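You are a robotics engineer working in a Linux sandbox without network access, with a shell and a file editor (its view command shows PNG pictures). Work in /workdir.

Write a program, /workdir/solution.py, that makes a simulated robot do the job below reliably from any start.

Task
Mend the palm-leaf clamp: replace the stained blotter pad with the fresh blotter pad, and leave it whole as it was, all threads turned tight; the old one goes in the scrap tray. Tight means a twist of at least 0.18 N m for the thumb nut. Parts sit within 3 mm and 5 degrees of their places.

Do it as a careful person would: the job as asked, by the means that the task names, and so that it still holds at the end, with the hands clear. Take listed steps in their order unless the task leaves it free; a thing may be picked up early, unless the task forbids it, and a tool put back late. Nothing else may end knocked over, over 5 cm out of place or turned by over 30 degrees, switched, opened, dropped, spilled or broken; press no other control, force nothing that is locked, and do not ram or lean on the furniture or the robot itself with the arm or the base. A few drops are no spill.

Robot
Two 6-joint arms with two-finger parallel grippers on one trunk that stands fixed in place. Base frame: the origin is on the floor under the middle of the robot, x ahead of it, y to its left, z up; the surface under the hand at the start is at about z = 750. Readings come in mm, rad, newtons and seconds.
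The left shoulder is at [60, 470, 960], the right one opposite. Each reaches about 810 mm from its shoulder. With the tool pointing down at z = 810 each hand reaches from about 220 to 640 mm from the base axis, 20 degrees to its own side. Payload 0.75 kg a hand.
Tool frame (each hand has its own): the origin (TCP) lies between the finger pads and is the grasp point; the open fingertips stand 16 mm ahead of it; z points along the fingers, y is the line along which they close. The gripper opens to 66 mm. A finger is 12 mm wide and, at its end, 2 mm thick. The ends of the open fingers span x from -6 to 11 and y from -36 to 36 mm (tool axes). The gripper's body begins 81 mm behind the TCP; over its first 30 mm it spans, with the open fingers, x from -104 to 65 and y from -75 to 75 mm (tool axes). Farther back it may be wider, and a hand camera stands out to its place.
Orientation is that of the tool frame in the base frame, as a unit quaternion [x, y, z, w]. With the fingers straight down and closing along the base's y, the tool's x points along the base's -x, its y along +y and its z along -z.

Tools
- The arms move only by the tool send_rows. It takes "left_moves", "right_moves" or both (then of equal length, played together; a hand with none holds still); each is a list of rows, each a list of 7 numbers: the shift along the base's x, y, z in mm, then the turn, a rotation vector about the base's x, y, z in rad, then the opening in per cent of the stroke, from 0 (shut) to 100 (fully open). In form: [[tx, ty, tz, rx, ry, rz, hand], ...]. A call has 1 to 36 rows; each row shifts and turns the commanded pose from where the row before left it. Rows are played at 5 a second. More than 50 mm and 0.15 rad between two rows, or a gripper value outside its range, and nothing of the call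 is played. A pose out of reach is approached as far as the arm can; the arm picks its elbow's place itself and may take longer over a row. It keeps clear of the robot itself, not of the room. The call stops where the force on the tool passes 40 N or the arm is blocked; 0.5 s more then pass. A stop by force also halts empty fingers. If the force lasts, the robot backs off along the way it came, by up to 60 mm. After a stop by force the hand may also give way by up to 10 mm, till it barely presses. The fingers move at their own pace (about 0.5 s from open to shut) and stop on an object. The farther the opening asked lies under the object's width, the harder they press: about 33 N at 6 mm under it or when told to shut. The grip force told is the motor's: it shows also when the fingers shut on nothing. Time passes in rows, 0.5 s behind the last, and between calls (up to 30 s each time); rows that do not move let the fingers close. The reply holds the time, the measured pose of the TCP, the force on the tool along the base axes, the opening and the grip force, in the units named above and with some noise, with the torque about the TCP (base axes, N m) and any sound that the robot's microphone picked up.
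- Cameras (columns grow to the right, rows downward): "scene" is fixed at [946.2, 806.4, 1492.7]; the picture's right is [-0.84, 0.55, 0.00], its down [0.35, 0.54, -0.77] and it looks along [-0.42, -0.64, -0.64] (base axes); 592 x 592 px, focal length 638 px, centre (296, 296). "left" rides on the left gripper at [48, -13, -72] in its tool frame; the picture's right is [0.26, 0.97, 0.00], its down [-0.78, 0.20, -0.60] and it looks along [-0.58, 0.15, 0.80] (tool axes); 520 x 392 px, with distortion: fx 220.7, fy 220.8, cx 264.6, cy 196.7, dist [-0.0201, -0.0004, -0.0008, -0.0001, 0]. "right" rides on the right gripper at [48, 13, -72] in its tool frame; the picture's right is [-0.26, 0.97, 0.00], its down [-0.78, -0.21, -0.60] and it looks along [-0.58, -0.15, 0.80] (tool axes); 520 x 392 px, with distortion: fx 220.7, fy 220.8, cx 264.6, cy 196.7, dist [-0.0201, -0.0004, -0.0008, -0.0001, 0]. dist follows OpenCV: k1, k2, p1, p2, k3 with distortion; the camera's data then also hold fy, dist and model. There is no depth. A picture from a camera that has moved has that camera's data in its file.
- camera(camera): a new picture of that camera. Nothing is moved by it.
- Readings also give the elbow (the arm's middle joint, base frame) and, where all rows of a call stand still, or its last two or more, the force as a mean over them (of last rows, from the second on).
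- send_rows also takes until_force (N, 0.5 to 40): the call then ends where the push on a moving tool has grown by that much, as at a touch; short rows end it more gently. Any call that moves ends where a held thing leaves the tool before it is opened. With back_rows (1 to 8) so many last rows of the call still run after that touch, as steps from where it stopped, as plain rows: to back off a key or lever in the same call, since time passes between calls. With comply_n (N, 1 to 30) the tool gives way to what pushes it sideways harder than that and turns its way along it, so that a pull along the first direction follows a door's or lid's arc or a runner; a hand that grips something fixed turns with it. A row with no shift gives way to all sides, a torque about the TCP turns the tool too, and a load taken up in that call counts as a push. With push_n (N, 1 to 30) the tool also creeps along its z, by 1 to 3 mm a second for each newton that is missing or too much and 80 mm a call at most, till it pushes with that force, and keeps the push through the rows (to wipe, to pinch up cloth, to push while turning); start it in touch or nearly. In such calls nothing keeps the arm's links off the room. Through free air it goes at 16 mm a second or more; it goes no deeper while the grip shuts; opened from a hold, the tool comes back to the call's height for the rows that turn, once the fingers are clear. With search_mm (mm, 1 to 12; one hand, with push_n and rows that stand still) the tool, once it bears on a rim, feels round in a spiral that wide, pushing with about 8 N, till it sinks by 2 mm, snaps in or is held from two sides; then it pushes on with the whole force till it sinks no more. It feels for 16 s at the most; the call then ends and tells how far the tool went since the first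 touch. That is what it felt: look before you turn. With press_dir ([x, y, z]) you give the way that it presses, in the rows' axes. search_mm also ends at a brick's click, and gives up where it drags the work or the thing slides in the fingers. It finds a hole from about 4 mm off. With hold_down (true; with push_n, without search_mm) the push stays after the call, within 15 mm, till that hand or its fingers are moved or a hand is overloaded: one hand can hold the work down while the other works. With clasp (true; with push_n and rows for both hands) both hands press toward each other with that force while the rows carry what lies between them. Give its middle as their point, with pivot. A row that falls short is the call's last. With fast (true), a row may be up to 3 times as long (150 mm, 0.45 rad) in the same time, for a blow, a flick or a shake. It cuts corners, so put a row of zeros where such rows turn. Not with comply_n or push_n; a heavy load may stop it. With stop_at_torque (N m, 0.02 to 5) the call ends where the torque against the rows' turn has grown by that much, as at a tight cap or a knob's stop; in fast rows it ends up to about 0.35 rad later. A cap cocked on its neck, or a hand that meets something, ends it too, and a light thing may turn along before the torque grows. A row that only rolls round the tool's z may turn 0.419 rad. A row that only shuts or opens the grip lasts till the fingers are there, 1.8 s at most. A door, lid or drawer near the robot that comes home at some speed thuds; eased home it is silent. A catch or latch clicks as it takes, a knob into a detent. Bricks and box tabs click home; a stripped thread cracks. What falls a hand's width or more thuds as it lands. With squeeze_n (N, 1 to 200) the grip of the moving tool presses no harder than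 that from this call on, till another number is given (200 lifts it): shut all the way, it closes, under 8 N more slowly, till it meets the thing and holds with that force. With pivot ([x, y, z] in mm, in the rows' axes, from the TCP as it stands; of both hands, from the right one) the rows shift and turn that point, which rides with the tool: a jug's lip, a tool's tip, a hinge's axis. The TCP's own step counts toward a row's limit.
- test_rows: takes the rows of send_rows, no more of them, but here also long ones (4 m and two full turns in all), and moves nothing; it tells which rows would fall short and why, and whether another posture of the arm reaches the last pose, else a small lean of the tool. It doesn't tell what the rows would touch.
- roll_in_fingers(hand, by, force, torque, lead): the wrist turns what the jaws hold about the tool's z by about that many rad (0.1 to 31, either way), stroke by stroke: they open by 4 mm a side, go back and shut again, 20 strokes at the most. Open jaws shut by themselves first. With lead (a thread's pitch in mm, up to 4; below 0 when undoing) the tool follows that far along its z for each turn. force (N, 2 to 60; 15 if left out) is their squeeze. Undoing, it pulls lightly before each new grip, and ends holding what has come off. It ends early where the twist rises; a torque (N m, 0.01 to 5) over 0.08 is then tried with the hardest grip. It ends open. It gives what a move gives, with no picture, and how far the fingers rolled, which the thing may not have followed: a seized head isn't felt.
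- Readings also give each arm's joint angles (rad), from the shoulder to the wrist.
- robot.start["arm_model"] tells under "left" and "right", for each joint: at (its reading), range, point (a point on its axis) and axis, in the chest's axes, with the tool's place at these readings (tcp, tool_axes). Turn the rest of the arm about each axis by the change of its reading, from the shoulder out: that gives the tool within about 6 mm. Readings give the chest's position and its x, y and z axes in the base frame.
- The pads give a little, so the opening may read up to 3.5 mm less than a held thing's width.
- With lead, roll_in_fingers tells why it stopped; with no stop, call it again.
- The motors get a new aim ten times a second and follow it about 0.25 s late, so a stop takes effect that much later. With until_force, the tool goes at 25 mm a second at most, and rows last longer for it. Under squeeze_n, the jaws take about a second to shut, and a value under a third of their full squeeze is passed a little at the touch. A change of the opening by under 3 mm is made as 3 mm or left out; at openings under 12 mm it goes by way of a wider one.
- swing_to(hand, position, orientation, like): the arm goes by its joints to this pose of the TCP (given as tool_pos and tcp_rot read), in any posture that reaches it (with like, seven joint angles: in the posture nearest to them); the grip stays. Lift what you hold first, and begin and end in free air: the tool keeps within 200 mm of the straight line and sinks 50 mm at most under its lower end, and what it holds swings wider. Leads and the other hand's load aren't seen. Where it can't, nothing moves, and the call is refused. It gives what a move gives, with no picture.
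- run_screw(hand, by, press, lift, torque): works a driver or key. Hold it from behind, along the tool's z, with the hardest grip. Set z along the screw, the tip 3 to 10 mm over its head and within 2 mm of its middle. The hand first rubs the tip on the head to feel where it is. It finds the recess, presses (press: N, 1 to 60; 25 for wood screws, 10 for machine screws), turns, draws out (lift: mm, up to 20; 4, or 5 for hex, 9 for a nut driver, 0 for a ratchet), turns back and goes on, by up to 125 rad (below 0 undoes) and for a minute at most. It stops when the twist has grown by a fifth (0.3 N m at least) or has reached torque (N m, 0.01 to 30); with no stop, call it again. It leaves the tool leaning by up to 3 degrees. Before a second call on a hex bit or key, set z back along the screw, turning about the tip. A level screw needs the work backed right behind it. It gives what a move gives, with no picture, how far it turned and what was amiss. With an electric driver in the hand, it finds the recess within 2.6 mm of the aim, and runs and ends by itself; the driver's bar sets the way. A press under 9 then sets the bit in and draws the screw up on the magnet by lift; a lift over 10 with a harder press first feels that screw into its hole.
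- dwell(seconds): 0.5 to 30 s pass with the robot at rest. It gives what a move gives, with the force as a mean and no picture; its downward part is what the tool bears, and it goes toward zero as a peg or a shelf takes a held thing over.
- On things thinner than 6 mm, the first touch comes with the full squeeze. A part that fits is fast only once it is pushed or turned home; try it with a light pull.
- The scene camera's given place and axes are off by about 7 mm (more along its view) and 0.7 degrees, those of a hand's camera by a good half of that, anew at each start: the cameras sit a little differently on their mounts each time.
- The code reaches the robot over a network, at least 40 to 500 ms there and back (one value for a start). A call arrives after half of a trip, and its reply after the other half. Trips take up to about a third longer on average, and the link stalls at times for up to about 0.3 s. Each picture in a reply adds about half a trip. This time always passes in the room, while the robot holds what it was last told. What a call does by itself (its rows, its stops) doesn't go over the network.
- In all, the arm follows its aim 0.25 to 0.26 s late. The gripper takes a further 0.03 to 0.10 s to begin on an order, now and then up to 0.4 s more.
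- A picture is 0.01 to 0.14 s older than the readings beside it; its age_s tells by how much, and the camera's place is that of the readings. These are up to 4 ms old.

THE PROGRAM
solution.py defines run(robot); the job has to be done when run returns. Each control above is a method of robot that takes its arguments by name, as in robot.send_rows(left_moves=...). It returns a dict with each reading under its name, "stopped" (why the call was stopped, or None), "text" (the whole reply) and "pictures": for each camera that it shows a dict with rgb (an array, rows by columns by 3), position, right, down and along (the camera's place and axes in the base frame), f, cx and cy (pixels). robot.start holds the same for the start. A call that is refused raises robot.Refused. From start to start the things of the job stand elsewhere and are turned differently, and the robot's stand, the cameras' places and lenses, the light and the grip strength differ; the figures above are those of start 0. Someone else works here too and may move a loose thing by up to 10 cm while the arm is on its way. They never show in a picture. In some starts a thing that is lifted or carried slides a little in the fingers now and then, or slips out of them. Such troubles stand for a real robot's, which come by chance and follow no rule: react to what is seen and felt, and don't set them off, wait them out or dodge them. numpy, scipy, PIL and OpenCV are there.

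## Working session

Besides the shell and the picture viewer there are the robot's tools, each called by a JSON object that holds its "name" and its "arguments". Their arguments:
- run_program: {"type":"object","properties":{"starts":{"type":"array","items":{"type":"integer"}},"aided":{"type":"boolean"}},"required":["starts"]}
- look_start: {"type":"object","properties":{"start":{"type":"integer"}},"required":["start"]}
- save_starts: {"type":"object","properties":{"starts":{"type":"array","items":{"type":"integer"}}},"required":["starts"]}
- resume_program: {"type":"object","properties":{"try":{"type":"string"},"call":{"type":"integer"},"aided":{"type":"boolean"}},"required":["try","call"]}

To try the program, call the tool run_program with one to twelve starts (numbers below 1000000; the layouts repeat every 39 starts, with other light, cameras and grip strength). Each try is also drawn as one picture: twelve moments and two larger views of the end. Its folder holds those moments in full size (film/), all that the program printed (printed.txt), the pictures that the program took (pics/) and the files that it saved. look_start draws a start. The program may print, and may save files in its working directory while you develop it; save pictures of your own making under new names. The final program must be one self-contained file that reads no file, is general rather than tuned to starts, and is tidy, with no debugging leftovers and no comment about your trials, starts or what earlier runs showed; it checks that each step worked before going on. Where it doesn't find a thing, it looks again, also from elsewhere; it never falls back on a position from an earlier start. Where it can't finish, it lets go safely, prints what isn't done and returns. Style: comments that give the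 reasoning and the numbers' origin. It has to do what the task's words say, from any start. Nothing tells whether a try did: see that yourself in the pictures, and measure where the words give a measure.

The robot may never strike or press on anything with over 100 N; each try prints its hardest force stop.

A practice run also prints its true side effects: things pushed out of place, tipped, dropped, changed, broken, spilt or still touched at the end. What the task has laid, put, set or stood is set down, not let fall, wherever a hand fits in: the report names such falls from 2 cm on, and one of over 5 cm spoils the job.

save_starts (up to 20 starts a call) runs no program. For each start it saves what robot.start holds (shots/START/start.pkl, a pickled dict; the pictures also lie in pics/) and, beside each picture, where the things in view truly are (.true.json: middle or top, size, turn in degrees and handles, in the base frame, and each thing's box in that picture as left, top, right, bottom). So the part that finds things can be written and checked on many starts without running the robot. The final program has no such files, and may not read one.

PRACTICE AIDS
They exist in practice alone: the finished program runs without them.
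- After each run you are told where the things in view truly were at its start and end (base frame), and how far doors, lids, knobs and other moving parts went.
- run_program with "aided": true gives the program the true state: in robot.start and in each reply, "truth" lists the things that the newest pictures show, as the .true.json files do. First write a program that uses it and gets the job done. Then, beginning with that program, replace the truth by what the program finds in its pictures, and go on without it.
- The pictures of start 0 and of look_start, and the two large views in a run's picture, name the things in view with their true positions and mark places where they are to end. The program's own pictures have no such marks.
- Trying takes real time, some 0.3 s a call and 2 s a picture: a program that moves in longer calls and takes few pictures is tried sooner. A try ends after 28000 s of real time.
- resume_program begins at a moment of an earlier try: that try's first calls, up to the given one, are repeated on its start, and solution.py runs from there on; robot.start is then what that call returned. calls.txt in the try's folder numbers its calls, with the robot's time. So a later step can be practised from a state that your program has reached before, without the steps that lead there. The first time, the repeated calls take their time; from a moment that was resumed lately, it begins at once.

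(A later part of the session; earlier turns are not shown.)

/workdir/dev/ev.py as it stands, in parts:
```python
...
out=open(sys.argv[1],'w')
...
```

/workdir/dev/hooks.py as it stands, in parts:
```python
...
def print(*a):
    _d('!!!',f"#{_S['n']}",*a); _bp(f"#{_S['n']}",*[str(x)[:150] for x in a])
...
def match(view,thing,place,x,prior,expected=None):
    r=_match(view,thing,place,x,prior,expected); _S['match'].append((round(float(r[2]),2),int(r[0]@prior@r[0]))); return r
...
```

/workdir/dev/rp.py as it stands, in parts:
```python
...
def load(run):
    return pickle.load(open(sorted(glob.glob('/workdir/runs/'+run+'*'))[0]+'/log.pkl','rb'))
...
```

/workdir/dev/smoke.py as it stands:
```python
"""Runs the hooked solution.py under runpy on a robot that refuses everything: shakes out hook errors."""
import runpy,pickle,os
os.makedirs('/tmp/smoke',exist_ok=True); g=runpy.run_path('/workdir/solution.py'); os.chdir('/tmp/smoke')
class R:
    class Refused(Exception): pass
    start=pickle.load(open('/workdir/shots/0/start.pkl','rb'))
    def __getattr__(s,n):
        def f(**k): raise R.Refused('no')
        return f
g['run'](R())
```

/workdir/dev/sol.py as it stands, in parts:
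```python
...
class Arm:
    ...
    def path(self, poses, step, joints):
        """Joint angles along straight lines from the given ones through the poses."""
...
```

{"name": "run_program", "arguments": {"starts": [0,1,4,9,11,12,14,22,29,30], "aided": true}}

```text
start 0: the program ran to its end; ended at 1461 s after 738 calls; force stops 0; side effects: none; picture: runs/027_start0/film.png
truly, at the start (base frame, mm): blotter pad middle [410.0, 65.0, 770.0], turned -90.0 degrees; dark leaf bundle middle [410.0, 65.0, 781.0], turned -90.0 degrees; fresh blotter pad middle [494.0, -174.0, 755.0], turned -91.0 degrees; pale leaf bundle middle [410.0, 65.0, 804.0], turned -90.0 degrees; blotter pad middle [410.0, 65.0, 816.0], turned -90.0 degrees; clamp board middle [410.0, 65.0, 829.0], turned -90.0 degrees; thumb nut middle [410.0, 130.0, 845.0], turned -90.0 degrees; thumb nut middle [410.0, 0.0, 845.0], turned -90.0 degrees; stained blotter pad middle [410.0, 65.0, 793.0], turned -90.0 degrees; scrap top [380.0, -275.0, 754.0], turned -90.0 degrees; clamp bed middle [410.0, 65.0, 797.0], turned -90.0 degrees; leaflet middle [428.0, 453.0, 883.0], turned -91.0 degrees; scrap tray middle [380.0, -275.0, 761.0], turned -90.0 degrees; fanned book middle [680.0, -12.0, 853.0], turned -71.0 degrees; toppled book middle [718.0, 175.0, 765.0], turned -174.0 degrees
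truly, at the end (base frame, mm): blotter pad middle [403.0, 70.0, 770.0], turned -90.0 degrees; dark leaf bundle middle [403.0, 70.0, 781.0], turned -90.0 degrees; fresh blotter pad middle [404.0, 71.0, 793.0], turned -90.0 degrees; pale leaf bundle middle [403.0, 71.0, 804.0], turned -90.0 degrees; blotter pad middle [403.0, 70.0, 816.0], turned -90.0 degrees; clamp board middle [403.0, 71.0, 829.0], turned -91.0 degrees; thumb nut middle [404.0, 135.0, 845.0], turned 120.0 degrees; thumb nut middle [404.0, 5.0, 845.0], turned 141.0 degrees; stained blotter pad middle [379.0, -278.0, 759.0], turned -90.0 degrees; scrap top [380.0, -275.0, 754.0], turned -90.0 degrees; leaflet middle [428.0, 453.0, 883.0], turned -91.0 degrees; scrap tray middle [380.0, -275.0, 761.0], turned -90.0 degrees; clamp bed middle [404.0, 70.0, 797.0], turned -90.0 degrees
END 1460.5

start 1: the program ran to its end; ended at 1353 s after 799 calls; force stops 1, the hardest at 40 N; side effects: none; picture: runs/027_start1/film.png
truly, at the start (base frame, mm): blotter pad middle [460.0, 115.0, 770.0], turned -90.0 degrees; dark leaf bundle middle [460.0, 115.0, 781.0], turned -90.0 degrees; fresh blotter pad middle [580.0, -292.0, 755.0], turned 85.0 degrees; pale leaf bundle middle [460.0, 115.0, 804.0], turned -90.0 degrees; blotter pad middle [460.0, 115.0, 816.0], turned -90.0 degrees; clamp board middle [460.0, 115.0, 829.0], turned -90.0 degrees; thumb nut middle [460.0, 180.0, 845.0], turned -90.0 degrees; thumb nut middle [460.0, 50.0, 845.0], turned -90.0 degrees; stained blotter pad middle [460.0, 115.0, 793.0], turned -90.0 degrees; scrap top [430.0, -225.0, 754.0], turned -90.0 degrees; clamp bed middle [460.0, 115.0, 797.0], turned -90.0 degrees; scrap tray middle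 [430.0, -225.0, 761.0], turned -90.0 degrees; fanned book middle [730.0, 38.0, 853.0], turned -71.0 degrees; leaflet middle [468.0, 501.0, 883.0], turned -96.0 degrees
truly, at the end (base frame, mm): blotter pad middle [455.0, 116.0, 770.0], turned -90.0 degrees; dark leaf bundle middle [455.0, 116.0, 781.0], turned -90.0 degrees; fresh blotter pad middle [454.0, 117.0, 793.0], turned 90.0 degrees; pale leaf bundle middle [455.0, 117.0, 804.0], turned -90.0 degrees; blotter pad middle [455.0, 116.0, 816.0], turned -90.0 degrees; clamp board middle [455.0, 116.0, 829.0], turned -90.0 degrees; thumb nut middle [456.0, 181.0, 845.0], turned 31.0 degrees; thumb nut middle [455.0, 51.0, 845.0], turned 149.0 degrees; stained blotter pad middle [429.0, -225.0, 759.0], turned -90.0 degrees; scrap top [430.0, -225.0, 754.0], turned -90.0 degrees; scrap tray middle [430.0, -225.0, 761.0], turned -90.0 degrees; leaflet middle [486.0, 511.0, 883.0], turned -92.0 degrees; clamp bed middle [455.0, 116.0, 797.0], turned -90.0 degrees
#619 Trying again: the left arm was stopped (stopped in row 3 (left hand): the force on the tool passed its limit at 40 N (the readings are from after the 
END 1352.8

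start 4: the program ran to its end; ended at 1087 s after 700 calls; force stops 0; side effects: none; picture: runs/027_start4/film.png
truly, at the start (base frame, mm): blotter pad middle [410.0, 115.0, 770.0], turned -90.0 degrees; dark leaf bundle middle [410.0, 115.0, 781.0], turned -90.0 degrees; fresh blotter pad middle [512.0, -165.0, 755.0], turned -85.0 degrees; pale leaf bundle middle [410.0, 115.0, 804.0], turned -90.0 degrees; blotter pad middle [410.0, 115.0, 816.0], turned -90.0 degrees; clamp board middle [410.0, 115.0, 829.0], turned -90.0 degrees; thumb nut middle [410.0, 180.0, 845.0], turned -90.0 degrees; thumb nut middle [410.0, 50.0, 845.0], turned -90.0 degrees; stained blotter pad middle [410.0, 115.0, 793.0], turned -90.0 degrees; scrap top [380.0, -225.0, 754.0], turned -90.0 degrees; clamp bed middle [410.0, 115.0, 797.0], turned -90.0 degrees; scrap tray middle [380.0, -225.0, 761.0], turned -90.0 degrees; fanned book middle [680.0, 38.0, 853.0], turned -71.0 degrees; leaflet middle [411.0, 511.0, 883.0], turned -86.0 degrees; toppled book middle [718.0, 225.0, 765.0], turned -174.0 degrees
truly, at the end (base frame, mm): blotter pad middle [397.0, 118.0, 770.0], turned -92.0 degrees; dark leaf bundle middle [397.0, 118.0, 781.0], turned -92.0 degrees; fresh blotter pad middle [397.0, 117.0, 793.0], turned -92.0 degrees; pale leaf bundle middle [398.0, 117.0, 804.0], turned -92.0 degrees; blotter pad middle [398.0, 119.0, 816.0], turned -92.0 degrees; clamp board middle [397.0, 118.0, 829.0], turned -92.0 degrees; thumb nut middle [400.0, 183.0, 845.0], turned 37.0 degrees; thumb nut middle [396.0, 53.0, 845.0], turned 28.0 degrees; stained blotter pad middle [382.0, -226.0, 759.0], turned -90.0 degrees; scrap top [380.0, -225.0, 754.0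], turned -90.0 degrees; scrap tray middle [380.0, -225.0, 761.0], turned -90.0 degrees; leaflet middle [414.0, 514.0, 883.0], turned -85.0 degrees; clamp bed middle [398.0, 118.0, 797.0], turned -92.0 degrees
#571 Trying again: the left arm was stopped (stopped in row 5 (left hand): the held thing left the tool; the commanded pose is now the measured one).
END 1087.3

start 9: the program ran to its end; ended at 1578 s after 842 calls; force stops 0; side effects: none; picture: runs/027_start9/film.png
truly, at the start (base frame, mm): blotter pad middle [510.0, 115.0, 770.0], turned -90.0 degrees; dark leaf bundle middle [510.0, 115.0, 781.0], turned -90.0 degrees; fresh blotter pad middle [604.0, -166.0, 755.0], turned -93.0 degrees; pale leaf bundle middle [510.0, 115.0, 804.0], turned -90.0 degrees; blotter pad middle [510.0, 115.0, 816.0], turned -90.0 degrees; clamp board middle [510.0, 115.0, 829.0], turned -90.0 degrees; thumb nut middle [510.0, 180.0, 845.0], turned -90.0 degrees; thumb nut middle [510.0, 50.0, 845.0], turned -90.0 degrees; stained blotter pad middle [510.0, 115.0, 793.0], turned -90.0 degrees; scrap top [480.0, -225.0, 754.0], turned -90.0 degrees; clamp bed middle [510.0, 115.0, 797.0], turned -90.0 degrees; scrap tray middle [480.0, -225.0, 761.0], turned -90.0 degrees; leaflet middle [541.0, 491.0, 883.0], turned -90.0 degrees
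truly, at the end (base frame, mm): blotter pad middle [503.0, 116.0, 770.0], turned -91.0 degrees; dark leaf bundle middle [503.0, 116.0, 781.0], turned -90.0 degrees; fresh blotter pad middle [504.0, 116.0, 793.0], turned -91.0 degrees; pale leaf bundle middle [503.0, 116.0, 804.0], turned -91.0 degrees; blotter pad middle [503.0, 116.0, 816.0], turned -91.0 degrees; clamp board middle [504.0, 117.0, 829.0], turned -91.0 degrees; thumb nut middle [505.0, 181.0, 845.0], turned 134.0 degrees; thumb nut middle [504.0, 51.0, 845.0], turned 116.0 degrees; stained blotter pad middle [478.0, -227.0, 759.0], turned -90.0 degrees; scrap top [480.0, -225.0, 754.0], turned -90.0 degrees; scrap tray middle [480.0, -225.0, 761.0], turned -90.0 degrees; leaflet middle [541.0, 491.0, 883.0], turned -90.0 degrees; clamp bed middle [504.0, 116.0, 797.0], turned -91.0 degrees
END 1578.1

start 11: the program ran to its end; ended at 1382 s after 835 calls; force stops 0; side effects: none; picture: runs/027_start11/film.png
truly, at the start (base frame, mm): blotter pad middle [510.0, 165.0, 770.0], turned -90.0 degrees; dark leaf bundle middle [510.0, 165.0, 781.0], turned -90.0 degrees; fresh blotter pad middle [614.0, -194.0, 755.0], turned -84.0 degrees; pale leaf bundle middle [510.0, 165.0, 804.0], turned -90.0 degrees; blotter pad middle [510.0, 165.0, 816.0], turned -90.0 degrees; clamp board middle [510.0, 165.0, 829.0], turned -90.0 degrees; thumb nut middle [510.0, 230.0, 845.0], turned -90.0 degrees; thumb nut middle [510.0, 100.0, 845.0], turned -90.0 degrees; stained blotter pad middle [510.0, 165.0, 793.0], turned -90.0 degrees; scrap top [480.0, -175.0, 754.0], turned -90.0 degrees; scrap tray middle [480.0, -175.0, 761.0], turned -90.0 degrees; leaflet middle [523.0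, 545.0, 883.0], turned -92.0 degrees; clamp bed middle [510.0, 165.0, 797.0], turned -90.0 degrees
truly, at the end (base frame, mm): blotter pad middle [504.0, 166.0, 770.0], turned -90.0 degrees; dark leaf bundle middle [504.0, 166.0, 781.0], turned -90.0 degrees; fresh blotter pad middle [505.0, 167.0, 793.0], turned -90.0 degrees; pale leaf bundle middle [504.0, 165.0, 804.0], turned -90.0 degrees; blotter pad middle [504.0, 167.0, 816.0], turned -90.0 degrees; clamp board middle [504.0, 167.0, 829.0], turned -90.0 degrees; thumb nut middle [505.0, 231.0, 845.0], turned 125.0 degrees; thumb nut middle [506.0, 101.0, 845.0], turned 110.0 degrees; stained blotter pad middle [478.0, -175.0, 759.0], turned -90.0 degrees; scrap top [480.0, -175.0, 754.0], turned -90.0 degrees; scrap tray middle [480.0, -175.0, 761.0], turned -90.0 degrees; clamp bed middle [505.0, 166.0, 797.0], turned -90.0 degrees; leaflet middle [532.0, 548.0, 883.0], turned -90.0 degrees
#335 Trying again: the left arm was stopped (stopped in row 13 (left hand): the held thing left the tool; the commanded pose is now the measured one).
#446 Trying again: the left arm was stopped (stopped in row 7 (left hand): the held thing left the tool; the commanded pose is now the measured one).
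END 1381.6

start 12: the program ran to its end; ended at 1040 s after 654 calls; force stops 0; side effects: none; picture: runs/027_start12/film.png
truly, at the start (base frame, mm): blotter pad middle [410.0, 15.0, 770.0], turned -90.0 degrees; dark leaf bundle middle [410.0, 15.0, 781.0], turned -90.0 degrees; fresh blotter pad middle [525.0, -303.0, 755.0], turned -93.0 degrees; pale leaf bundle middle [410.0, 15.0, 804.0], turned -90.0 degrees; blotter pad middle [410.0, 15.0, 816.0], turned -90.0 degrees; clamp board middle [410.0, 15.0, 829.0], turned -90.0 degrees; thumb nut middle [410.0, 80.0, 845.0], turned -90.0 degrees; thumb nut middle [410.0, -50.0, 845.0], turned -90.0 degrees; stained blotter pad middle [410.0, 15.0, 793.0], turned -90.0 degrees; scrap top [380.0, -325.0, 754.0], turned -90.0 degrees; clamp bed middle [410.0, 15.0, 797.0], turned -90.0 degrees; scrap tray middle [380.0, -325.0, 761.0], turned -90.0 degrees; fanned book middle [680.0, -62.0, 853.0], turned -71.0 degrees; leaflet middle [428.0, 412.0, 883.0], turned -94.0 degrees
truly, at the end (base frame, mm): blotter pad middle [404.0, 14.0, 770.0], turned -91.0 degrees; dark leaf bundle middle [404.0, 14.0, 781.0], turned -91.0 degrees; fresh blotter pad middle [404.0, 15.0, 793.0], turned -91.0 degrees; pale leaf bundle middle [405.0, 15.0, 804.0], turned -91.0 degrees; blotter pad middle [405.0, 13.0, 816.0], turned -91.0 degrees; clamp board middle [405.0, 14.0, 829.0], turned -91.0 degrees; thumb nut middle [406.0, 79.0, 845.0], turned 137.0 degrees; thumb nut middle [404.0, -51.0, 845.0], turned 146.0 degrees; stained blotter pad middle [382.0, -323.0, 759.0], turned -90.0 degrees; scrap top [381.0, -325.0, 754.0], turned -90.0 degrees; leaflet middle [428.0, 412.0, 883.0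], turned -94.0 degrees; scrap tray middle [381.0, -325.0, 761.0], turned -90.0 degrees; clamp bed middle [405.0, 14.0, 797.0], turned -91.0 degrees
END 1040.1

start 14: the program ran to its end; ended at 814 s after 419 calls; force stops 0; side effects: none; picture: runs/027_start14/film.png
truly, at the start (base frame, mm): blotter pad middle [460.0, 65.0, 770.0], turned -90.0 degrees; dark leaf bundle middle [460.0, 65.0, 781.0], turned -90.0 degrees; fresh blotter pad middle [547.0, -206.0, 755.0], turned -93.0 degrees; pale leaf bundle middle [460.0, 65.0, 804.0], turned -90.0 degrees; blotter pad middle [460.0, 65.0, 816.0], turned -90.0 degrees; clamp board middle [460.0, 65.0, 829.0], turned -90.0 degrees; thumb nut middle [460.0, 130.0, 845.0], turned -90.0 degrees; thumb nut middle [460.0, 0.0, 845.0], turned -90.0 degrees; stained blotter pad middle [460.0, 65.0, 793.0], turned -90.0 degrees; scrap top [430.0, -275.0, 754.0], turned -90.0 degrees; scrap tray middle [430.0, -275.0, 761.0], turned -90.0 degrees; clamp bed middle [460.0, 65.0, 797.0], turned -90.0 degrees
truly, at the end (base frame, mm): blotter pad middle [461.0, 64.0, 770.0], turned -90.0 degrees; dark leaf bundle middle [461.0, 64.0, 781.0], turned -90.0 degrees; fresh blotter pad middle [462.0, 64.0, 793.0], turned -90.0 degrees; pale leaf bundle middle [297.0, 230.0, 782.0], turned -90.0 degrees; blotter pad middle [295.0, 229.0, 771.0], turned -89.0 degrees; clamp board middle [293.0, 228.0, 758.0], turned -89.0 degrees; thumb nut middle [349.0, 164.0, 758.0], turned 155.0 degrees; thumb nut middle [360.0, 208.0, 758.0], turned -156.0 degrees; stained blotter pad middle [432.0, -270.0, 759.0], turned -90.0 degrees; scrap top [430.0, -275.0, 754.0], turned -90.0 degrees; clamp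 bed middle [460.0, 65.0, 797.0], turned -90.0 degrees; leaflet middle [488.0, 445.0, 883.0], turned -88.0 degrees; scrap tray middle [430.0, -275.0, 761.0], turned -90.0 degrees
#415 Trying again: the left arm was stopped (stopped in row 4 (left hand): the held thing left the tool; the commanded pose is now the measured one).
 seen = view.shows(apply(T, points))
  File "solution.py", line 374, in shows
    return (points[..., 2] > 15) & (self.sample(self.clear, self.project(points), cv2.INTER_NEAREST) > 0)
                                    ~~~~~~~~~~~^^^^^^^^^^^^^^^^^^^^^^^^^^^^^^^^^^^^^^^^^^^^^^^^^^^^^
  File "solution.py", line 369, in sample
    grid = pixels.reshape(len(pixels), -1, 2).astype("f4")
           ~~~~~~~~~~~~~~^^^^^^^^^^^^^^^^^^^^
ValueError: cannot reshape array of size 0 into shape (0,newaxis,2)

END 813.2

start 22: the program ran to its end; ended at 1284 s after 717 calls; force stops 0; side effects: none; picture: runs/027_start22/film.png
truly, at the start (base frame, mm): blotter pad middle [410.0, -35.0, 770.0], turned -90.0 degrees; dark leaf bundle middle [410.0, -35.0, 781.0], turned -90.0 degrees; fresh blotter pad middle [544.0, -368.0, 755.0], turned -90.0 degrees; pale leaf bundle middle [410.0, -35.0, 804.0], turned -90.0 degrees; blotter pad middle [410.0, -35.0, 816.0], turned -90.0 degrees; clamp board middle [410.0, -35.0, 829.0], turned -90.0 degrees; thumb nut middle [410.0, 30.0, 845.0], turned -90.0 degrees; thumb nut middle [410.0, -100.0, 845.0], turned -90.0 degrees; stained blotter pad middle [410.0, -35.0, 793.0], turned -90.0 degrees; scrap top [380.0, -375.0, 754.0], turned -90.0 degrees; scrap tray middle [380.0, -375.0, 761.0], turned -90.0 degrees; clamp bed middle [410.0, -35.0, 797.0], turned -90.0 degrees; fanned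 book middle [710.0, -452.0, 865.0], turned -53.0 degrees; leaflet middle [425.0, 357.0, 883.0], turned -85.0 degrees; fanned book middle [680.0, -112.0, 853.0], turned -71.0 degrees; fanned book middle [768.0, -514.0, 863.0], turned 145.0 degrees
truly, at the end (base frame, mm): blotter pad middle [409.0, -35.0, 770.0], turned -91.0 degrees; dark leaf bundle middle [409.0, -35.0, 781.0], turned -91.0 degrees; fresh blotter pad middle [409.0, -34.0, 793.0], turned -91.0 degrees; pale leaf bundle middle [408.0, -35.0, 804.0], turned -91.0 degrees; blotter pad middle [409.0, -34.0, 816.0], turned -91.0 degrees; clamp board middle [407.0, -36.0, 829.0], turned -91.0 degrees; thumb nut middle [409.0, 30.0, 845.0], turned 137.0 degrees; thumb nut middle [407.0, -100.0, 845.0], turned 39.0 degrees; stained blotter pad middle [380.0, -377.0, 759.0], turned -90.0 degrees; scrap top [380.0, -375.0, 754.0], turned -90.0 degrees; leaflet middle [425.0, 357.0, 883.0], turned -85.0 degrees; scrap tray middle [380.0, -375.0, 761.0], turned -90.0 degrees; clamp bed middle [408.0, -35.0, 797.0], turned -91.0 degrees
END 1283.7

start 29: the program ran to its end; ended at 1140 s after 627 calls; force stops 0; side effects: none; picture: runs/027_start29/film.png
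truly, at the start (base frame, mm): blotter pad middle [460.0, 165.0, 770.0], turned -90.0 degrees; dark leaf bundle middle [460.0, 165.0, 781.0], turned -90.0 degrees; fresh blotter pad middle [560.0, -289.0, 755.0], turned 99.0 degrees; pale leaf bundle middle [460.0, 165.0, 804.0], turned -90.0 degrees; blotter pad middle [460.0, 165.0, 816.0], turned -90.0 degrees; clamp board middle [460.0, 165.0, 829.0], turned -90.0 degrees; thumb nut middle [460.0, 230.0, 845.0], turned -90.0 degrees; thumb nut middle [460.0, 100.0, 845.0], turned -90.0 degrees; stained blotter pad middle [460.0, 165.0, 793.0], turned -90.0 degrees; scrap top [430.0, -175.0, 754.0], turned -90.0 degrees; scrap tray middle [430.0, -175.0, 761.0], turned -90.0 degrees; clamp bed middle [460.0, 165.0, 797.0], turned -90.0 degrees; fanned book middle [730.0, 88.0, 853.0], turned -71.0 degrees; leaflet middle [462.0, 562.0, 883.0], turned -83.0 degrees
truly, at the end (base frame, mm): blotter pad middle [456.0, 166.0, 770.0], turned -90.0 degrees; dark leaf bundle middle [456.0, 166.0, 781.0], turned -90.0 degrees; fresh blotter pad middle [456.0, 167.0, 793.0], turned 90.0 degrees; pale leaf bundle middle [455.0, 167.0, 804.0], turned -90.0 degrees; blotter pad middle [457.0, 165.0, 816.0], turned -91.0 degrees; clamp board middle [455.0, 167.0, 829.0], turned -90.0 degrees; thumb nut middle [457.0, 231.0, 845.0], turned 139.0 degrees; thumb nut middle [456.0, 101.0, 845.0], turned 23.0 degrees; stained blotter pad middle [428.0, -178.0, 759.0], turned -90.0 degrees; scrap top [430.0, -175.0, 754.0], turned -90.0 degrees; scrap tray middle [430.0, -175.0, 761.0], turned -90.0 degrees; leaflet middle [462.0, 562.0, 883.0], turned -83.0 degrees; clamp bed middle [456.0, 166.0, 797.0], turned -90.0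 degrees
END 1140.1

start 30: the program ran to its end; ended at 1029 s after 676 calls; force stops 0; side effects: none; picture: runs/027_start30/film.png
truly, at the start (base frame, mm): blotter pad middle [410.0, 165.0, 770.0], turned -90.0 degrees; dark leaf bundle middle [410.0, 165.0, 781.0], turned -90.0 degrees; fresh blotter pad middle [514.0, -31.0, 755.0], turned -82.0 degrees; pale leaf bundle middle [410.0, 165.0, 804.0], turned -90.0 degrees; blotter pad middle [410.0, 165.0, 816.0], turned -90.0 degrees; clamp board middle [410.0, 165.0, 829.0], turned -90.0 degrees; thumb nut middle [410.0, 230.0, 845.0], turned -90.0 degrees; thumb nut middle [410.0, 100.0, 845.0], turned -90.0 degrees; stained blotter pad middle [410.0, 165.0, 793.0], turned -90.0 degrees; scrap top [380.0, -175.0, 754.0], turned -90.0 degrees; leaflet middle [426.0, 552.0, 883.0], turned -83.0 degrees; scrap tray middle [380.0, -175.0, 761.0], turned -90.0 degrees; clamp bed middle [410.0, 165.0, 797.0], turned -90.0 degrees; fanned book middle [682.0, 586.0, 846.0], turned -69.0 degrees; fanned book middle [680.0, 88.0, 853.0], turned -71.0 degrees; toppled book middle [718.0, 275.0, 765.0], turned -174.0 degrees
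truly, at the end (base frame, mm): blotter pad middle [403.0, 169.0, 770.0], turned -90.0 degrees; dark leaf bundle middle [403.0, 169.0, 781.0], turned -90.0 degrees; fresh blotter pad middle [405.0, 170.0, 793.0], turned -90.0 degrees; pale leaf bundle middle [404.0, 170.0, 804.0], turned -90.0 degrees; blotter pad middle [405.0, 169.0, 816.0], turned -90.0 degrees; clamp board middle [404.0, 171.0, 829.0], turned -90.0 degrees; thumb nut middle [404.0, 235.0, 845.0], turned 124.0 degrees; thumb nut middle [405.0, 105.0, 845.0], turned 94.0 degrees; stained blotter pad middle [381.0, -175.0, 759.0], turned -90.0 degrees; scrap top [380.0, -175.0, 754.0], turned -90.0 degrees; leaflet middle [426.0, 552.0, 883.0], turned -83.0 degrees; clamp bed middle [405.0, 170.0, 797.0], turned -90.0 degrees; scrap tray middle [380.0, -175.0, 761.0], turned -90.0 degrees
#255 Trying again: the left arm was stopped (stopped in row 11 (left hand): the held thing left the tool; the commanded pose is now the measured one).
#368 Trying again: the left arm was stopped (stopped in row 4 (left hand): the held thing left the tool; the commanded pose is now the measured one).
END 1028.5
```

```bash
cd /workdir
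grep -n '!!!' runs/027_start*/dbg.txt | cut -c1-220; sed -n '/#60[0-9] /,/#640 /p' runs/027_start1/dbg.txt | cut -c1-220 | head -70
```

```text
runs/027_start1/dbg.txt:601:!!! #619 Trying again: the left arm was stopped (stopped in row 3 (left hand): the force on the tool passed its limit at 40 N (the readings are from after the stop); the commanded pose is now 
runs/027_start11/dbg.txt:302:!!! #335 Trying again: the left arm was stopped (stopped in row 13 (left hand): the held thing left the tool; the commanded pose is now the measured one).
runs/027_start11/dbg.txt:429:!!! #446 Trying again: the left arm was stopped (stopped in row 7 (left hand): the held thing left the tool; the commanded pose is now the measured one).
runs/027_start14/dbg.txt:389:!!! #415 Trying again: the left arm was stopped (stopped in row 4 (left hand): the held thing left the tool; the commanded pose is now the measured one).
runs/027_start30/dbg.txt:234:!!! #255 Trying again: the left arm was stopped (stopped in row 11 (left hand): the held thing left the tool; the commanded pose is now the measured one).
runs/027_start30/dbg.txt:360:!!! #368 Trying again: the left arm was stopped (stopped in row 4 (left hand): the held thing left the tool; the commanded pose is now the measured one).
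runs/027_start4/dbg.txt:567:!!! #571 Trying again: the left arm was stopped (stopped in row 5 (left hand): the held thing left the tool; the commanded pose is now the measured one).
     #600 sweep [-0.1 -0.5  1.5] [-0.  -0.2 -0.4] F [1.4, -1.0, -1.1] Mz -0.01 gap 49.2
  #601 see l left nut   [(0.99, 0)] OK [455.8 176.6 837.5] 89.3 true [457.0, 180.0, 845.0] 159.0 0 err [ 0.51  0.08 -0.36 -0.23  0.18 -1.03] 0.1s
     #602 grip left nut gap 25.1 force 27.5 moved [ 0.   0.2 -0. ]
     #603 sweep [-0.2 -0.3  1.9] [ 0.  -0.1  1.4] F [-1.0, 0.7, 0.5] Mz 0.15 gap 25.1
     #604 sweep [-0.1 -0.2  1.9] [-0.1 -0.2  2.4] F [-0.5, 1.5, -0.5] Mz 0.36 gap 25.1
     #605 sweep [-0.  -0.1  1.8] [-0.1 -0.   2.2] F [-2.0, 0.6, 0.2] Mz 0.32 gap 25.1
  #608 see l left nut   [(1.0, 0)] OK [456.2 177.  837.3] 89.3 true [457.0, 180.0, 845.0] 32.0 0 err [ 0.51  0.08 -0.36 -0.23  0.18 -1.03] 0.1s
     #609 move l [456. 177. 907.] miss [-1.   0.2 -0.3] [0.3 0.1 0. ] F [2.0, -0.6, -5.1] r 513
=== #610 t=1026.6 STEP screw the right nut tight
#610 t=1026.6 start_thread ['left', 'right nut']
#610 t=1026.6 sight_posts ['left']
     #611 move l [455.  46. 900.] miss [-1.1 -1.4  3.7] [ 0.  -0.5 -0. ] F [1.4, -1.3, 2.9] r 588
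  #612 see l clamp   [(0.9, 0)] OK [455.  111.4 750. ] 90.2 true [458.0, 115.0, 797.0] -89.0 0 err [ 0.52  0.03 -0.4  -0.28  0.13 -1.02] 1.5s
     posts [ 0.2 -0.3  0. ] [455.3 111.6] 90.18
     #613 move l [455.  47. 870.] miss [-0.7  0.2 -0.1] [ 0.1  0.1 -0.1] F [3.0, -2.0, 3.1] r 581
  #614 see l clamp   [(0.84, 0)] OK [455.4 111.5 750. ] 90.2 true [458.0, 115.0, 797.0] -89.0 0 err [ 0.52  0.07 -0.38 -0.31  0.14 -1.05] 1.5s
     posts [ 0.3 -0.6  0. ] [456.  111.8] 90.18
#614 t=1034.8 take_nut ['left', 'right nut']
     #615 move l [359. 266. 824.] miss [-0.1  0.1  1.1] [-0.1 -0.2 -0. ] F [0.2, -0.5, 3.2] r 356
  #616 see l right nut   [(1.0, 0)] OK [353.3 279.1 749.7] 1.3 true [352.0, 282.0, 758.0] -157.0 0 err [ 0.52  0.07 -0.39 -0.31  0.14 -1.05] 0.1s
     #617 move l [353. 280. 823.] miss [0.9 1.5 2.1] [-0.1  0.   0.1] F [1.3, 1.1, 3.2] r 343
  #618 see l right nut   [(1.0, 0)] OK [353.2 279.  750.2] 1.3 true [352.0, 282.0, 758.0] -157.0 0 err [ 0.52  0.07 -0.39 -0.31  0.13 -1.05] 0.1s
   STOP 619 stopped in row 3 (left hand): the force on the tool passed its limit at 40 N (the readings are from after the stop); the commanded pose is now the measured one
     #619 down l [353. 279. 779.] miss [ 2.4  2.1 25.9] [ 0.5  0.1 -0.2] F [0.3, -0.1, -5.4] r 338
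!!! #619 Trying again: the left arm was stopped (stopped in row 3 (left hand): the force on the tool passed its limit at 40 N (the readings are from after the stop); the commanded pose is now the measured one).
#619 t=1044.4 recover []
#619 t=1044.4 empty_hands []
     #622 move l [355. 281. 865.] miss [ 5.1 -4.8 12.8] [-1.3 -1.8  0.3] F [0.7, -0.5, -6.1] r 355
#622 t=1048.2 start_thread ['left', 'right nut']
#622 t=1048.2 sight_posts ['left']
     #623 move l [360. 277. 910.] miss [ 4.9 -4.3 13.8] [-1.2 -2.1  0. ] F [0.3, -0.9, -4.3] r 370
     #625 move l [456.  47. 900.] miss [-0.3  2.5  1.4] [-0.2  0.2  0.1] F [-10.0, 11.8, -1.7] r 588
  #626 see l clamp   [(0.88, 0)] OK [455.1 111.8 750. ] 90.1 true [458.0, 115.0, 797.0] -89.0 0 err [ 0.52  0.07 -0.4  -0.31  0.11 -1.05] 1.5s
     posts [-0.  -0.1  0. ] [455.2 111.8] 90.11
     #627 move l [455.  47. 870.] miss [-1.2 -1.  -1.1] [ 0.1  0.2 -0.2] F [1.2, -0.9, 4.0] r 581
  #628 see l clamp   [(0.97, 0)] OK [455.5 112.5 750. ] 90.2 true [458.0, 115.0, 797.0] -89.0 0 err [ 0.53  0.08 -0.39 -0.32  0.12 -1.05] 0.6s
     posts [-0.7 -0.3  0. ] [455.8 111.8] 90.19
#628 t=1057.4 take_nut ['left', 'right nut']
     #629 move l [353. 280. 824.] miss [ 2.1 -0.4  0.2] [ 0.1 -0.   0.2] F [1.1, -0.3, 3.8] r 349
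  #630 see l right nut   [(1.0, 0)] OK [353.3 279.2 750.1] 1.3 true [352.0, 282.0, 758.0] -157.0 0 err [ 0.53  0.08 -0.39 -0.33  0.12 -1.05] 0.1s
     #631 down l [353. 280. 778.] miss [ 0.  -1.8 -0.6] [-0.1 -0.  -0.2] F [2.5, -1.3, 0.2] r 344
     #632 down l [353. 280. 778.] miss [-1.2  0.1 -0.2] [ 0.1  0.3 -0.1] F [-2.9, 1.3, -0.9] r 344
  #633 see l right nut   [(1.0, 0)] OK [353.7 279.1 750. ] 1.3 true [352.0, 282.0, 758.0] -157.0 0 err [ 0.53  0.08 -0.39 -0.32  0.12 -1.06] 0.1s
     #634 down l [354. 280. 772.] miss [-1.3 -0.1 -0.3] [ 0.1 -0.  -0.5] F [-1.5, 0.5, -1.1] r 344
  #635 see l right nut   [(1.0, 0)] OK [353.9 279.  750.2] 1.3 true [352.0, 282.0, 758.0] -157.0 0 err [ 0.53  0.08 -0.39 -0.33  0.12 -1.06] 0.1s
     #636 down l [354. 280. 772.] miss [ 0.3 -0.7 -0.1] [-0.1  0.1 -0.2] F [1.1, 0.5, 0.9] r 344
  #637 see l right nut   [(1.0, 0)] OK [353.6 279.  750. ] 1.3 true [352.0, 282.0, 758.0] -157.0 0 err [ 0.53  0.08 -0.39 -0.33  0.12 -1.06] 0.1s
     #638 grip right nut gap 25.1 force 27.8 moved [0.6 0.6 0.2]
     #639 move* l [355. 280. 897.] miss [ 1.1 -0.   1.1] [0.3 0.  0. ] F [1.3, -0.5, -5.8] r 369
  #640 hold right nut [(1.0, 0)] OK gap 25.1 moved [-0.   0.4  0.8] [-0.1  0.1 -0. ] at [355.9 279.5 883.9] tilt [ 0.1 -0.2] true [356.0, 283.0, 883.0] -157.0 1
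```

View /workdir/runs/027_start4/film.png

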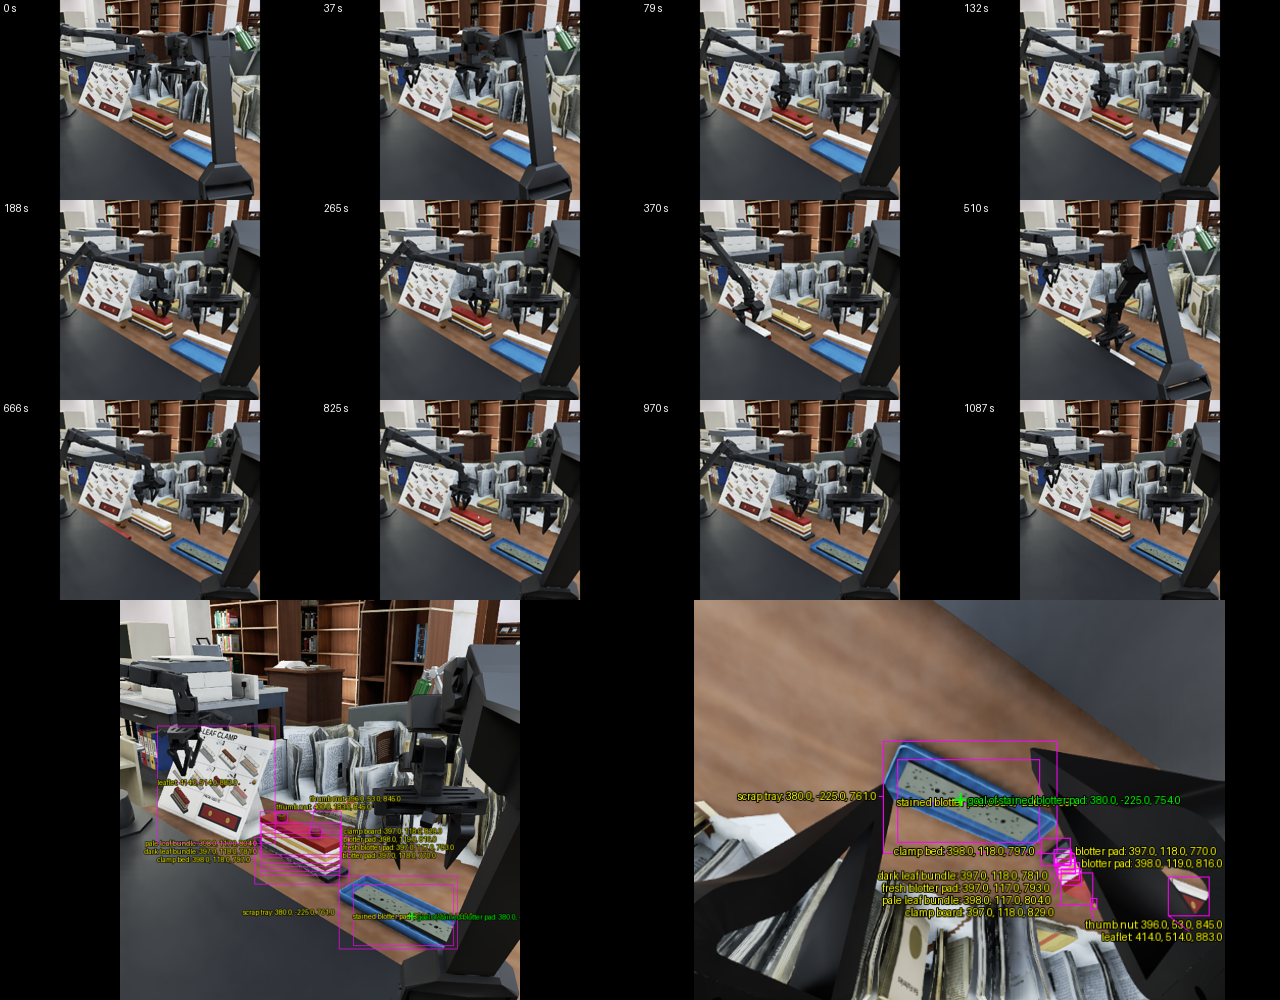

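```bash
cd /workdir && cat > dev/mv.py <<'E'
"""mv.py RUNPREFIX name...: calls at which the named things truly moved (aided runs)."""
import sys,glob,pickle,re,numpy as np
sys.path.insert(0,'/workdir/dev')
for d in sorted(glob.glob(f'/workdir/runs/{sys.argv[1]}*')):
    L=pickle.load(open(d+'/log.pkl','rb')); steps=[(int(m[1]),m[2]) for l in open(d+'/dbg.txt') for m in [re.match(r'(?:=== )?#(\d+) t=\S+ (.*)',l)] if m]
    for name in sys.argv[2:]:
        last=None; out=[]
        for e in L:
            for t in e['truth'] or []:
                if t['name']==name and 'centre' in t:
                    p=np.array(t['centre'][:2])
                    if last is not None and np.abs(p-last[1]).max()>=(2 if name!='clamp bed' else 2):
                        s=[x for n,x in steps if n<e['n']][-1]
                        out.append(f"#{last[0]}-{e['n']} {p-last[1]} {s[:34]}"); last=(e['n'],p)
                    elif last is None: last=(e['n'],p)
                    else: last=(e['n'],last[1])
        print(d[-11:],name,' | '.join(out))
E
python dev/mv.py 027 leaflet 'clamp bed'
```

```text
/027_start0 leaflet 
/027_start0 clamp bed #486-495 [-2.  2.] take_nut ['left', 'left nut'] | #586-597 [-3.  0.] take_nut ['left', 'right nut'] | #675-681 [-1.  2.] tighten ['left', 'right nut']
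/027_start1 leaflet #270-277 [2. 3.] set_down ['left'] | #618-630 [7. 0.] take_nut ['left', 'right nut'] | #630-633 [6. 6.] take_nut ['left', 'right nut'] | #633-635 [2. 1.] take_nut ['left', 'right nut']
/027_start1 clamp bed #520-530 [-2.  0.] take_nut ['left', 'left nut'] | #642-655 [-2.  0.] take_nut ['left', 'right nut']
027_start11 leaflet #272-279 [5. 0.] set_down ['left'] | #677-679 [3. 2.] take_nut ['left', 'right nut']
027_start11 clamp bed #579-591 [-3.  0.] take_nut ['left', 'left nut'] | #686-696 [-2.  0.] take_nut ['left', 'right nut']
027_start12 leaflet 
027_start12 clamp bed #448-457 [-2.  0.] take_nut ['left', 'left nut'] | #556-565 [-3. -1.] take_nut ['right', 'right nut']
027_start14 leaflet 
027_start14 clamp bed 
027_start22 leaflet 
027_start22 clamp bed #619-628 [-2.  0.] take_nut ['right', 'right nut']
027_start29 leaflet 
027_start29 clamp bed #437-446 [-2.  1.] take_nut ['left', 'left nut'] | #539-550 [-2.  0.] take_nut ['left', 'right nut']
027_start30 leaflet 
027_start30 clamp bed #167-172 [-1.  2.] unscrew ['left', 'right nut'] | #485-494 [-3.  1.] take_nut ['left', 'left nut'] | #636-643 [-1.  2.] tighten ['left', 'right nut']
/027_start4 leaflet #579-581 [2. 1.] take_nut ['left', 'right nut'] | #583-586 [1. 2.] take_nut ['left', 'right nut']
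/027_start4 clamp bed #121-126 [-2.  1.] unscrew ['left', 'right nut'] | #147-152 [-2.  0.] unscrew ['left', 'right nut'] | #186-191 [-2.  1.] unscrew ['left', 'right nut'] | #468-478 [-3.  1.] take_nut ['left', 'left nut'] | #612-621 [-3.  0.] take_nut ['left', 'right nut']
/027_start9 leaflet 
/027_start9 clamp bed #585-597 [-2.  1.] take_nut ['left', 'left nut'] | #697-708 [-4.  0.] take_nut ['left', 'right nut']
```

```bash
cd /workdir && awk '/#476 /,/#512 /' runs/027_start0/dbg.txt | cut -c1-200; echo; awk '/#582 /,/#600 /' runs/027_start0/dbg.txt | cut -c1-200; echo; awk '/#693 /,/#712 /' runs/027_start9/dbg.txt | cut -c1-200
```

```text
     #476 move l [295. 161. 824.] miss [-1.1  0.   1.8] [ 0.  -0.2 -0.1] F [-0.1, -0.5, 3.7] r 392
  #477 see l left nut   [(1.0, 0)] OK [294.6 160.3 751.4] 0.2 true [301.0, 162.0, 758.0] 158.0 0 err [ 0.6   0.1  -0.32 -0.17  1.16 -0.34] 0.1s
     #478 down l [295. 160. 779.] miss [-0.  -0.5 -0.1] [-0.2 -0.   0.4] F [0.0, 0.4, 0.9] r 389
  #479 see l left nut   [(1.0, 0)] OK [294.8 159.8 750.6] 0.2 true [301.0, 162.0, 758.0] 158.0 0 err [ 0.6   0.1  -0.32 -0.17  1.16 -0.34] 0.1s
     #480 down l [295. 160. 773.] miss [-0.3  0.8  0.4] [ 0.2  0.2 -0.4] F [-3.9, 4.9, -0.9] r 389
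  #481 see l left nut   [(1.0, 0)] OK [295.  159.8 750.7] 0.2 true [301.0, 162.0, 758.0] 158.0 0 err [ 0.6   0.11 -0.32 -0.17  1.16 -0.34] 0.1s
     #482 grip left nut gap 25.1 force 28.0 moved [ 1.1 -1.7  0.3]
     #483 move* l [296. 159. 804.] miss [ 1.  -0.5  0.2] [ 0.2 -0.   0.2] F [0.7, 0.2, -6.6] r 392
  #484 hold left nut [(1.0, 0)] OK gap 25.1 moved [-0.  -1.1 -0.2] [ 0.2 -0.2  0. ] at [296.5 158.1 789.5] tilt [-0.2 -0.4] true [302.0, 161.0, 789.0] 158.0 0
     #485 move l [403. 127. 885.] miss [-0.6 -0.7 -0.2] [-0.3 -0.1  0.1] F [1.2, -0.2, -5.5] r 500
  #486 hold left nut [(1.0, 0)] OK gap 25.1 moved [ 0.2 -0.5 -0.8] [0.1 0.1 0. ] at [403.1 126.7 869.2] tilt [0.3 0.2] true [409.0, 131.0, 869.0] -112.0 1
     #487 down l [402. 127. 872.] miss [ 0.4  0.3 -0.6] [0.1 0.1 0.3] F [-2.5, 3.2, -0.8] r 496
     #488 down* l [402. 127. 863.] miss [0.5 0.3 2.6] [-0.3 -0.1  0. ] F [-1.2, 1.4, 1.9] r 495
     #489 sweep [ 0.5 -0.2  2. ] [-0.2 -0.   0.5] F [-6.2, 6.0, 4.0] Mz 0.05 gap 25.1
     #490 move* l [404. 127. 872.] miss [-3.7  0.8 -6.5] [ 0.6  0.8 -0.3] F [-4.9, 2.3, -18.6] r 497
     #491 move* l [404. 127. 865.] miss [-2.8  0.5  0.4] [ 0.6  0.6 -0.5] F [1.2, -2.4, -1.2] r 496
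     pull False [-3.1  0.5  0.5] grip 27.9
     #494 sweep [ 0.7 -0.4  1. ] [-0.2 -0.1 -0.6] F [5.0, -4.5, -0.4] Mz 0.05 gap 50.2
  #495 see l left nut   [(0.98, 0)] OK [400.6 128.2 841.5] 90.0 true [406.0, 132.0, 849.0] 68.0 0 err [ 0.6   0.08 -0.33 -0.17  1.15 -0.34] 0.1s
     #496 down l [401. 128. 863.] miss [ 0.9 -0.5  0.9] [-0.2  0.1 -0.1] F [3.1, -4.1, 0.6] r 493
  #497 see l left nut   [(1.0, 0)] OK [400.5 128.1 841.9] 90.0 true [406.0, 132.0, 849.0] 68.0 0 err [ 0.6   0.08 -0.33 -0.18  1.15 -0.34] 0.1s
     #498 grip left nut gap 25.1 force 26.8 moved [ 0.2  0.1 -0.9]
#498 t=1010.1 tighten ['left', 'left nut']
     #499 sweep [-0.1 -1.6 -0.6] [-0.2 -0.2  0.3] F [-0.1, -0.5, -3.4] Mz 0.03 gap 25.1
     #500 sweep [-1.1 -0.5 -0.9] [0.1 0.1 0.4] F [3.6, -3.6, 1.7] Mz 0.04 gap 25.1
     #501 sweep [-1.2 -0.2 -1. ] [0.2 0.1 0.4] F [1.0, 0.1, 1.2] Mz 0.04 gap 25.1
     #503 sweep [-0.4 -0.1 -0.7] [ 0.2  0.1 -0.4] F [1.4, -1.3, -0.5] Mz -0.02 gap 49.2
  #504 see l left nut   [(1.0, 0)] OK [400.6 128.1 841.4] 90.0 true [406.0, 132.0, 849.0] -112.0 0 err [ 0.6   0.08 -0.33 -0.18  1.15 -0.34] 0.1s
     #505 grip left nut gap 25.1 force 29.4 moved [ 0.1 -0.2  0.2]
     #506 sweep [-0.2  0.1 -0.2] [ 0.1 -0.1  0.3] F [-3.1, 3.0, -0.2] Mz 0.05 gap 25.1
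     #507 sweep [ 0.1 -0.1 -0.3] [ 0.1 -0.1  0.5] F [2.8, -2.0, -0.9] Mz 0.05 gap 25.1
     #508 sweep [ 0.1 -0.1 -0.3] [ 0.1 -0.1  0.1] F [1.6, -1.6, 0.5] Mz 0.02 gap 25.1
     #510 sweep [-0.   0.3  0.1] [ 0.2 -0.1 -0.6] F [-1.5, 1.1, -0.9] Mz 0.0 gap 50.2
  #511 see l left nut   [(0.98, 0)] OK [400.7 128.2 840.8] 90.0 true [406.0, 132.0, 848.0] 68.0 0 err [ 0.6   0.08 -0.34 -0.19  1.15 -0.34] 0.1s
     #512 grip left nut gap 25.1 force 27.0 moved [-0.2 -0.5  0.3]

     #582 grip right nut gap 25.1 force 27.3 moved [ 0.2 -0.3 -0.2]
     #583 move* l [296. 113. 896.] miss [-0.3  0.4 -0.1] [ 0.1 -0.2 -0.1] F [-0.3, -1.2, -5.1] r 434
  #584 hold right nut [(1.0, 0)] OK gap 25.1 moved [-0.2 -0.8 -0.1] [ 0.1 -0.1 -0. ] at [295.9 112.4 881.8] tilt [-0.3 -0.2] true [303.0, 114.0, 881.0] -157.0 0
     #585 move l [400.  -1. 885.] miss [ 0.1  0.7 -1.1] [-0.1 -0.2  0. ] F [-1.5, 0.8, 2.3] r 582
  #586 hold right nut [(1.0, 0)] OK gap 25.1 moved [-0.  -0.  -0.4] [ 0.1 -0.1  0. ] at [401.3  -0.6 869.5] tilt [ 0.3 -0.1] true [409.0, 3.0, 868.0] -75.0 0
     #587 down l [400.  -1. 871.] miss [-0.4  0.6 -3.8] [0.2 0.2 0.2] F [-6.2, 9.0, -3.2] r 579
     #588 down l [400.  -1. 871.] miss [ 0.1 -0.9  5.1] [ 0.1 -0.3 -0.2] F [-8.7, 13.3, -1.9] r 579
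     #589 down l [400.  -1. 871.] miss [-0.2 -0.   0.5] [ 0.1 -0.1 -0.2] F [-7.5, 10.1, -1.9] r 579
     #590 down* l [400.  -1. 862.] miss [-0.2 -0.4  4.3] [-0.4 -0.1  0.2] F [1.7, -2.6, 7.3] r 577
     #591 sweep [-0.7 -0.3  4.3] [-0.2  0.1  0.4] F [-9.8, 13.9, 2.6] Mz 0.04 gap 25.1
     #592 move* l [400.  -0. 874.] miss [-3.5  0.3 -6.8] [ 0.6  0.5 -0.3] F [-6.5, 9.3, -15.7] r 579
     #593 move* l [400.  -0. 867.] miss [-3.3  0.  -0.1] [ 0.4  0.4 -0.3] F [7.2, -10.8, 2.5] r 578
     pull False [-3.3  0.1 -0.1] grip 27.3
     #596 sweep [-0.   0.1  0.6] [-0.2 -0.1 -0.1] F [-8.3, 12.3, -0.5] Mz -0.03 gap 50.2
  #597 see l right nut   [(1.0, 0)] OK [397.   -0.7 842.7] 90.8 true [405.0, 2.0, 850.0] -166.0 0 err [ 0.6   0.03 -0.27 -0.23  1.31 -0.5 ] 0.1s
     #598 down l [396.  -1. 865.] miss [-0.7 -0.6 -0.8] [-0.1  0.1  0.3] F [-6.2, 8.1, -2.1] r 576
  #599 see l right nut   [(1.0, 0)] OK [397.2  -0.8 842.7] 90.8 true [405.0, 2.0, 850.0] -166.0 0 err [ 0.6   0.03 -0.27 -0.23  1.3  -0.5 ] 0.1s
     #600 grip right nut gap 25.1 force 26.3 moved [0.2 0.1 0.1]

     #693 grip right nut gap 25.0 force 32.4 moved [0.3 0.3 0.1]
     #694 move* l [393. 262. 897.] miss [-1.5  0.9  0.9] [ 0.2  0.  -0.3] F [0.7, -0.9, -5.4] r 393
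  #695 hold right nut [(1.0, 0)] OK gap 25.0 moved [ 0.  -0.2  0.4] [-0.1 -0.3 -0. ] at [391.4 260.  883.2] tilt [-0.3 -0.1] true [404.0, 265.0, 882.0] 159.0 1
     #696 move l [489.  42. 886.] miss [-0.2  0.6 -0.6] [-0.1 -0.1  0.2] F [-0.5, 0.8, 2.0] r 586
  #697 hold right nut [(1.0, 0)] OK gap 25.0 moved [ 0.  -0.8 -0.7] [ 0.  -0.1  0. ] at [492.9  43.  870.1] tilt [-0.3 -0.4] true [510.0, 52.0, 868.0] -111.0 1
     #698 down l [488.  42. 871.] miss [-0.6  1.1 -0.9] [0.1 0.4 0.1] F [2.8, -2.9, 0.7] r 582
     #699 down l [488.  42. 871.] miss [ 0.5 -0.3  1. ] [ 0.1  0.  -0.2] F [-9.7, 9.9, -1.8] r 582
     #700 down* l [488.  42. 863.] miss [-0.2  0.2  3.5] [0.  0.  0.1] F [2.3, -2.6, 6.8] r 581
     #701 sweep [-0.9 -0.6  3.7] [ 0.2 -0.2  0.3] F [-13.4, 11.8, 2.5] Mz 0.07 gap 25.0
     #702 move* l [491.  46. 874.] miss [-4.2  0.4 -6.3] [ 0.8  0.7 -0.3] F [-7.7, 5.1, -11.9] r 582
     #703 move* l [491.  46. 878.] miss [-5.4  1.  -9.1] [ 1.   1.  -0.4] F [2.7, -3.8, -14.0] r 583
     #704 move* l [491.  46. 867.] miss [-4.7  0.4  0.4] [ 0.6  0.7 -0.1] F [9.6, -8.0, 2.8] r 581
     pull False [-5.   0.5  0.4] grip 32.7
     #707 sweep [0.2 0.2 1.2] [-0.1 -0.2 -0.4] F [-10.2, 10.9, -0.8] Mz -0.04 gap 50.0
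  #708 see l right nut   [(1.0, 0)] OK [486.3  43.3 842.9] 89.2 true [504.0, 51.0, 850.0] 159.0 0 err [ 1.8   0.2  -0.51 -1.91  2.82  2.95] 0.1s
     #709 down l [484.  43. 866.] miss [-1.   0.4 -0.3] [0.  0.  0.2] F [-5.0, 4.6, -0.2] r 578
  #710 see l right nut   [(1.0, 0)] OK [486.1  43.4 842.6] 89.2 true [504.0, 51.0, 850.0] 159.0 0 err [ 1.8   0.2  -0.5  -1.93  2.82  2.94] 0.1s
     #711 grip right nut gap 25.1 force 26.8 moved [ 0.3 -0.1  0.8]
#711 t=1339.7 tighten ['left', 'right nut']
     #712 sweep [-0.3  0.2  0.5] [ 0.3 -0.1 -0.1] F [-11.9, 9.9, -0.7] Mz 0.04 gap 25.1
```

```bash
cd /workdir && for f in runs/025_*/dbg.txt runs/027_*/dbg.txt; do echo -n "$f: "; awk '/ (unscrew|start_thread) /{s=substr($3,1,2)} /^     pull/{printf "%s:%s ", s,$2}' $f; echo; done; awk '/#112 /,/#160 /' runs/027_start4/dbg.txt | cut -c1-150
```

```text
runs/025_start0/dbg.txt: un:True 
runs/025_start1/dbg.txt: un:True un:True 
runs/025_start11/dbg.txt: un:True un:True st:False 
runs/025_start14/dbg.txt: un:True un:True 
runs/025_start16/dbg.txt: un:True un:True st:False st:False 
runs/025_start2/dbg.txt: un:True un:True st:False st:False 
runs/025_start22/dbg.txt: un:True un:True 
runs/025_start30/dbg.txt: un:True un:True 
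runs/027_start0/dbg.txt: un:True un:True st:False st:False 
runs/027_start1/dbg.txt: un:True un:True st:False st:False 
runs/027_start11/dbg.txt: un:True un:True st:False st:False 
runs/027_start12/dbg.txt: un:True un:True st:False st:False 
runs/027_start14/dbg.txt: un:True un:True 
runs/027_start22/dbg.txt: un:True un:True st:False st:True st:False 
runs/027_start29/dbg.txt: un:True un:True st:False st:False 
runs/027_start30/dbg.txt: un:True un:True st:False st:False 
runs/027_start4/dbg.txt: un:True un:True st:False st:False 
runs/027_start9/dbg.txt: un:True un:True st:False st:False 
```

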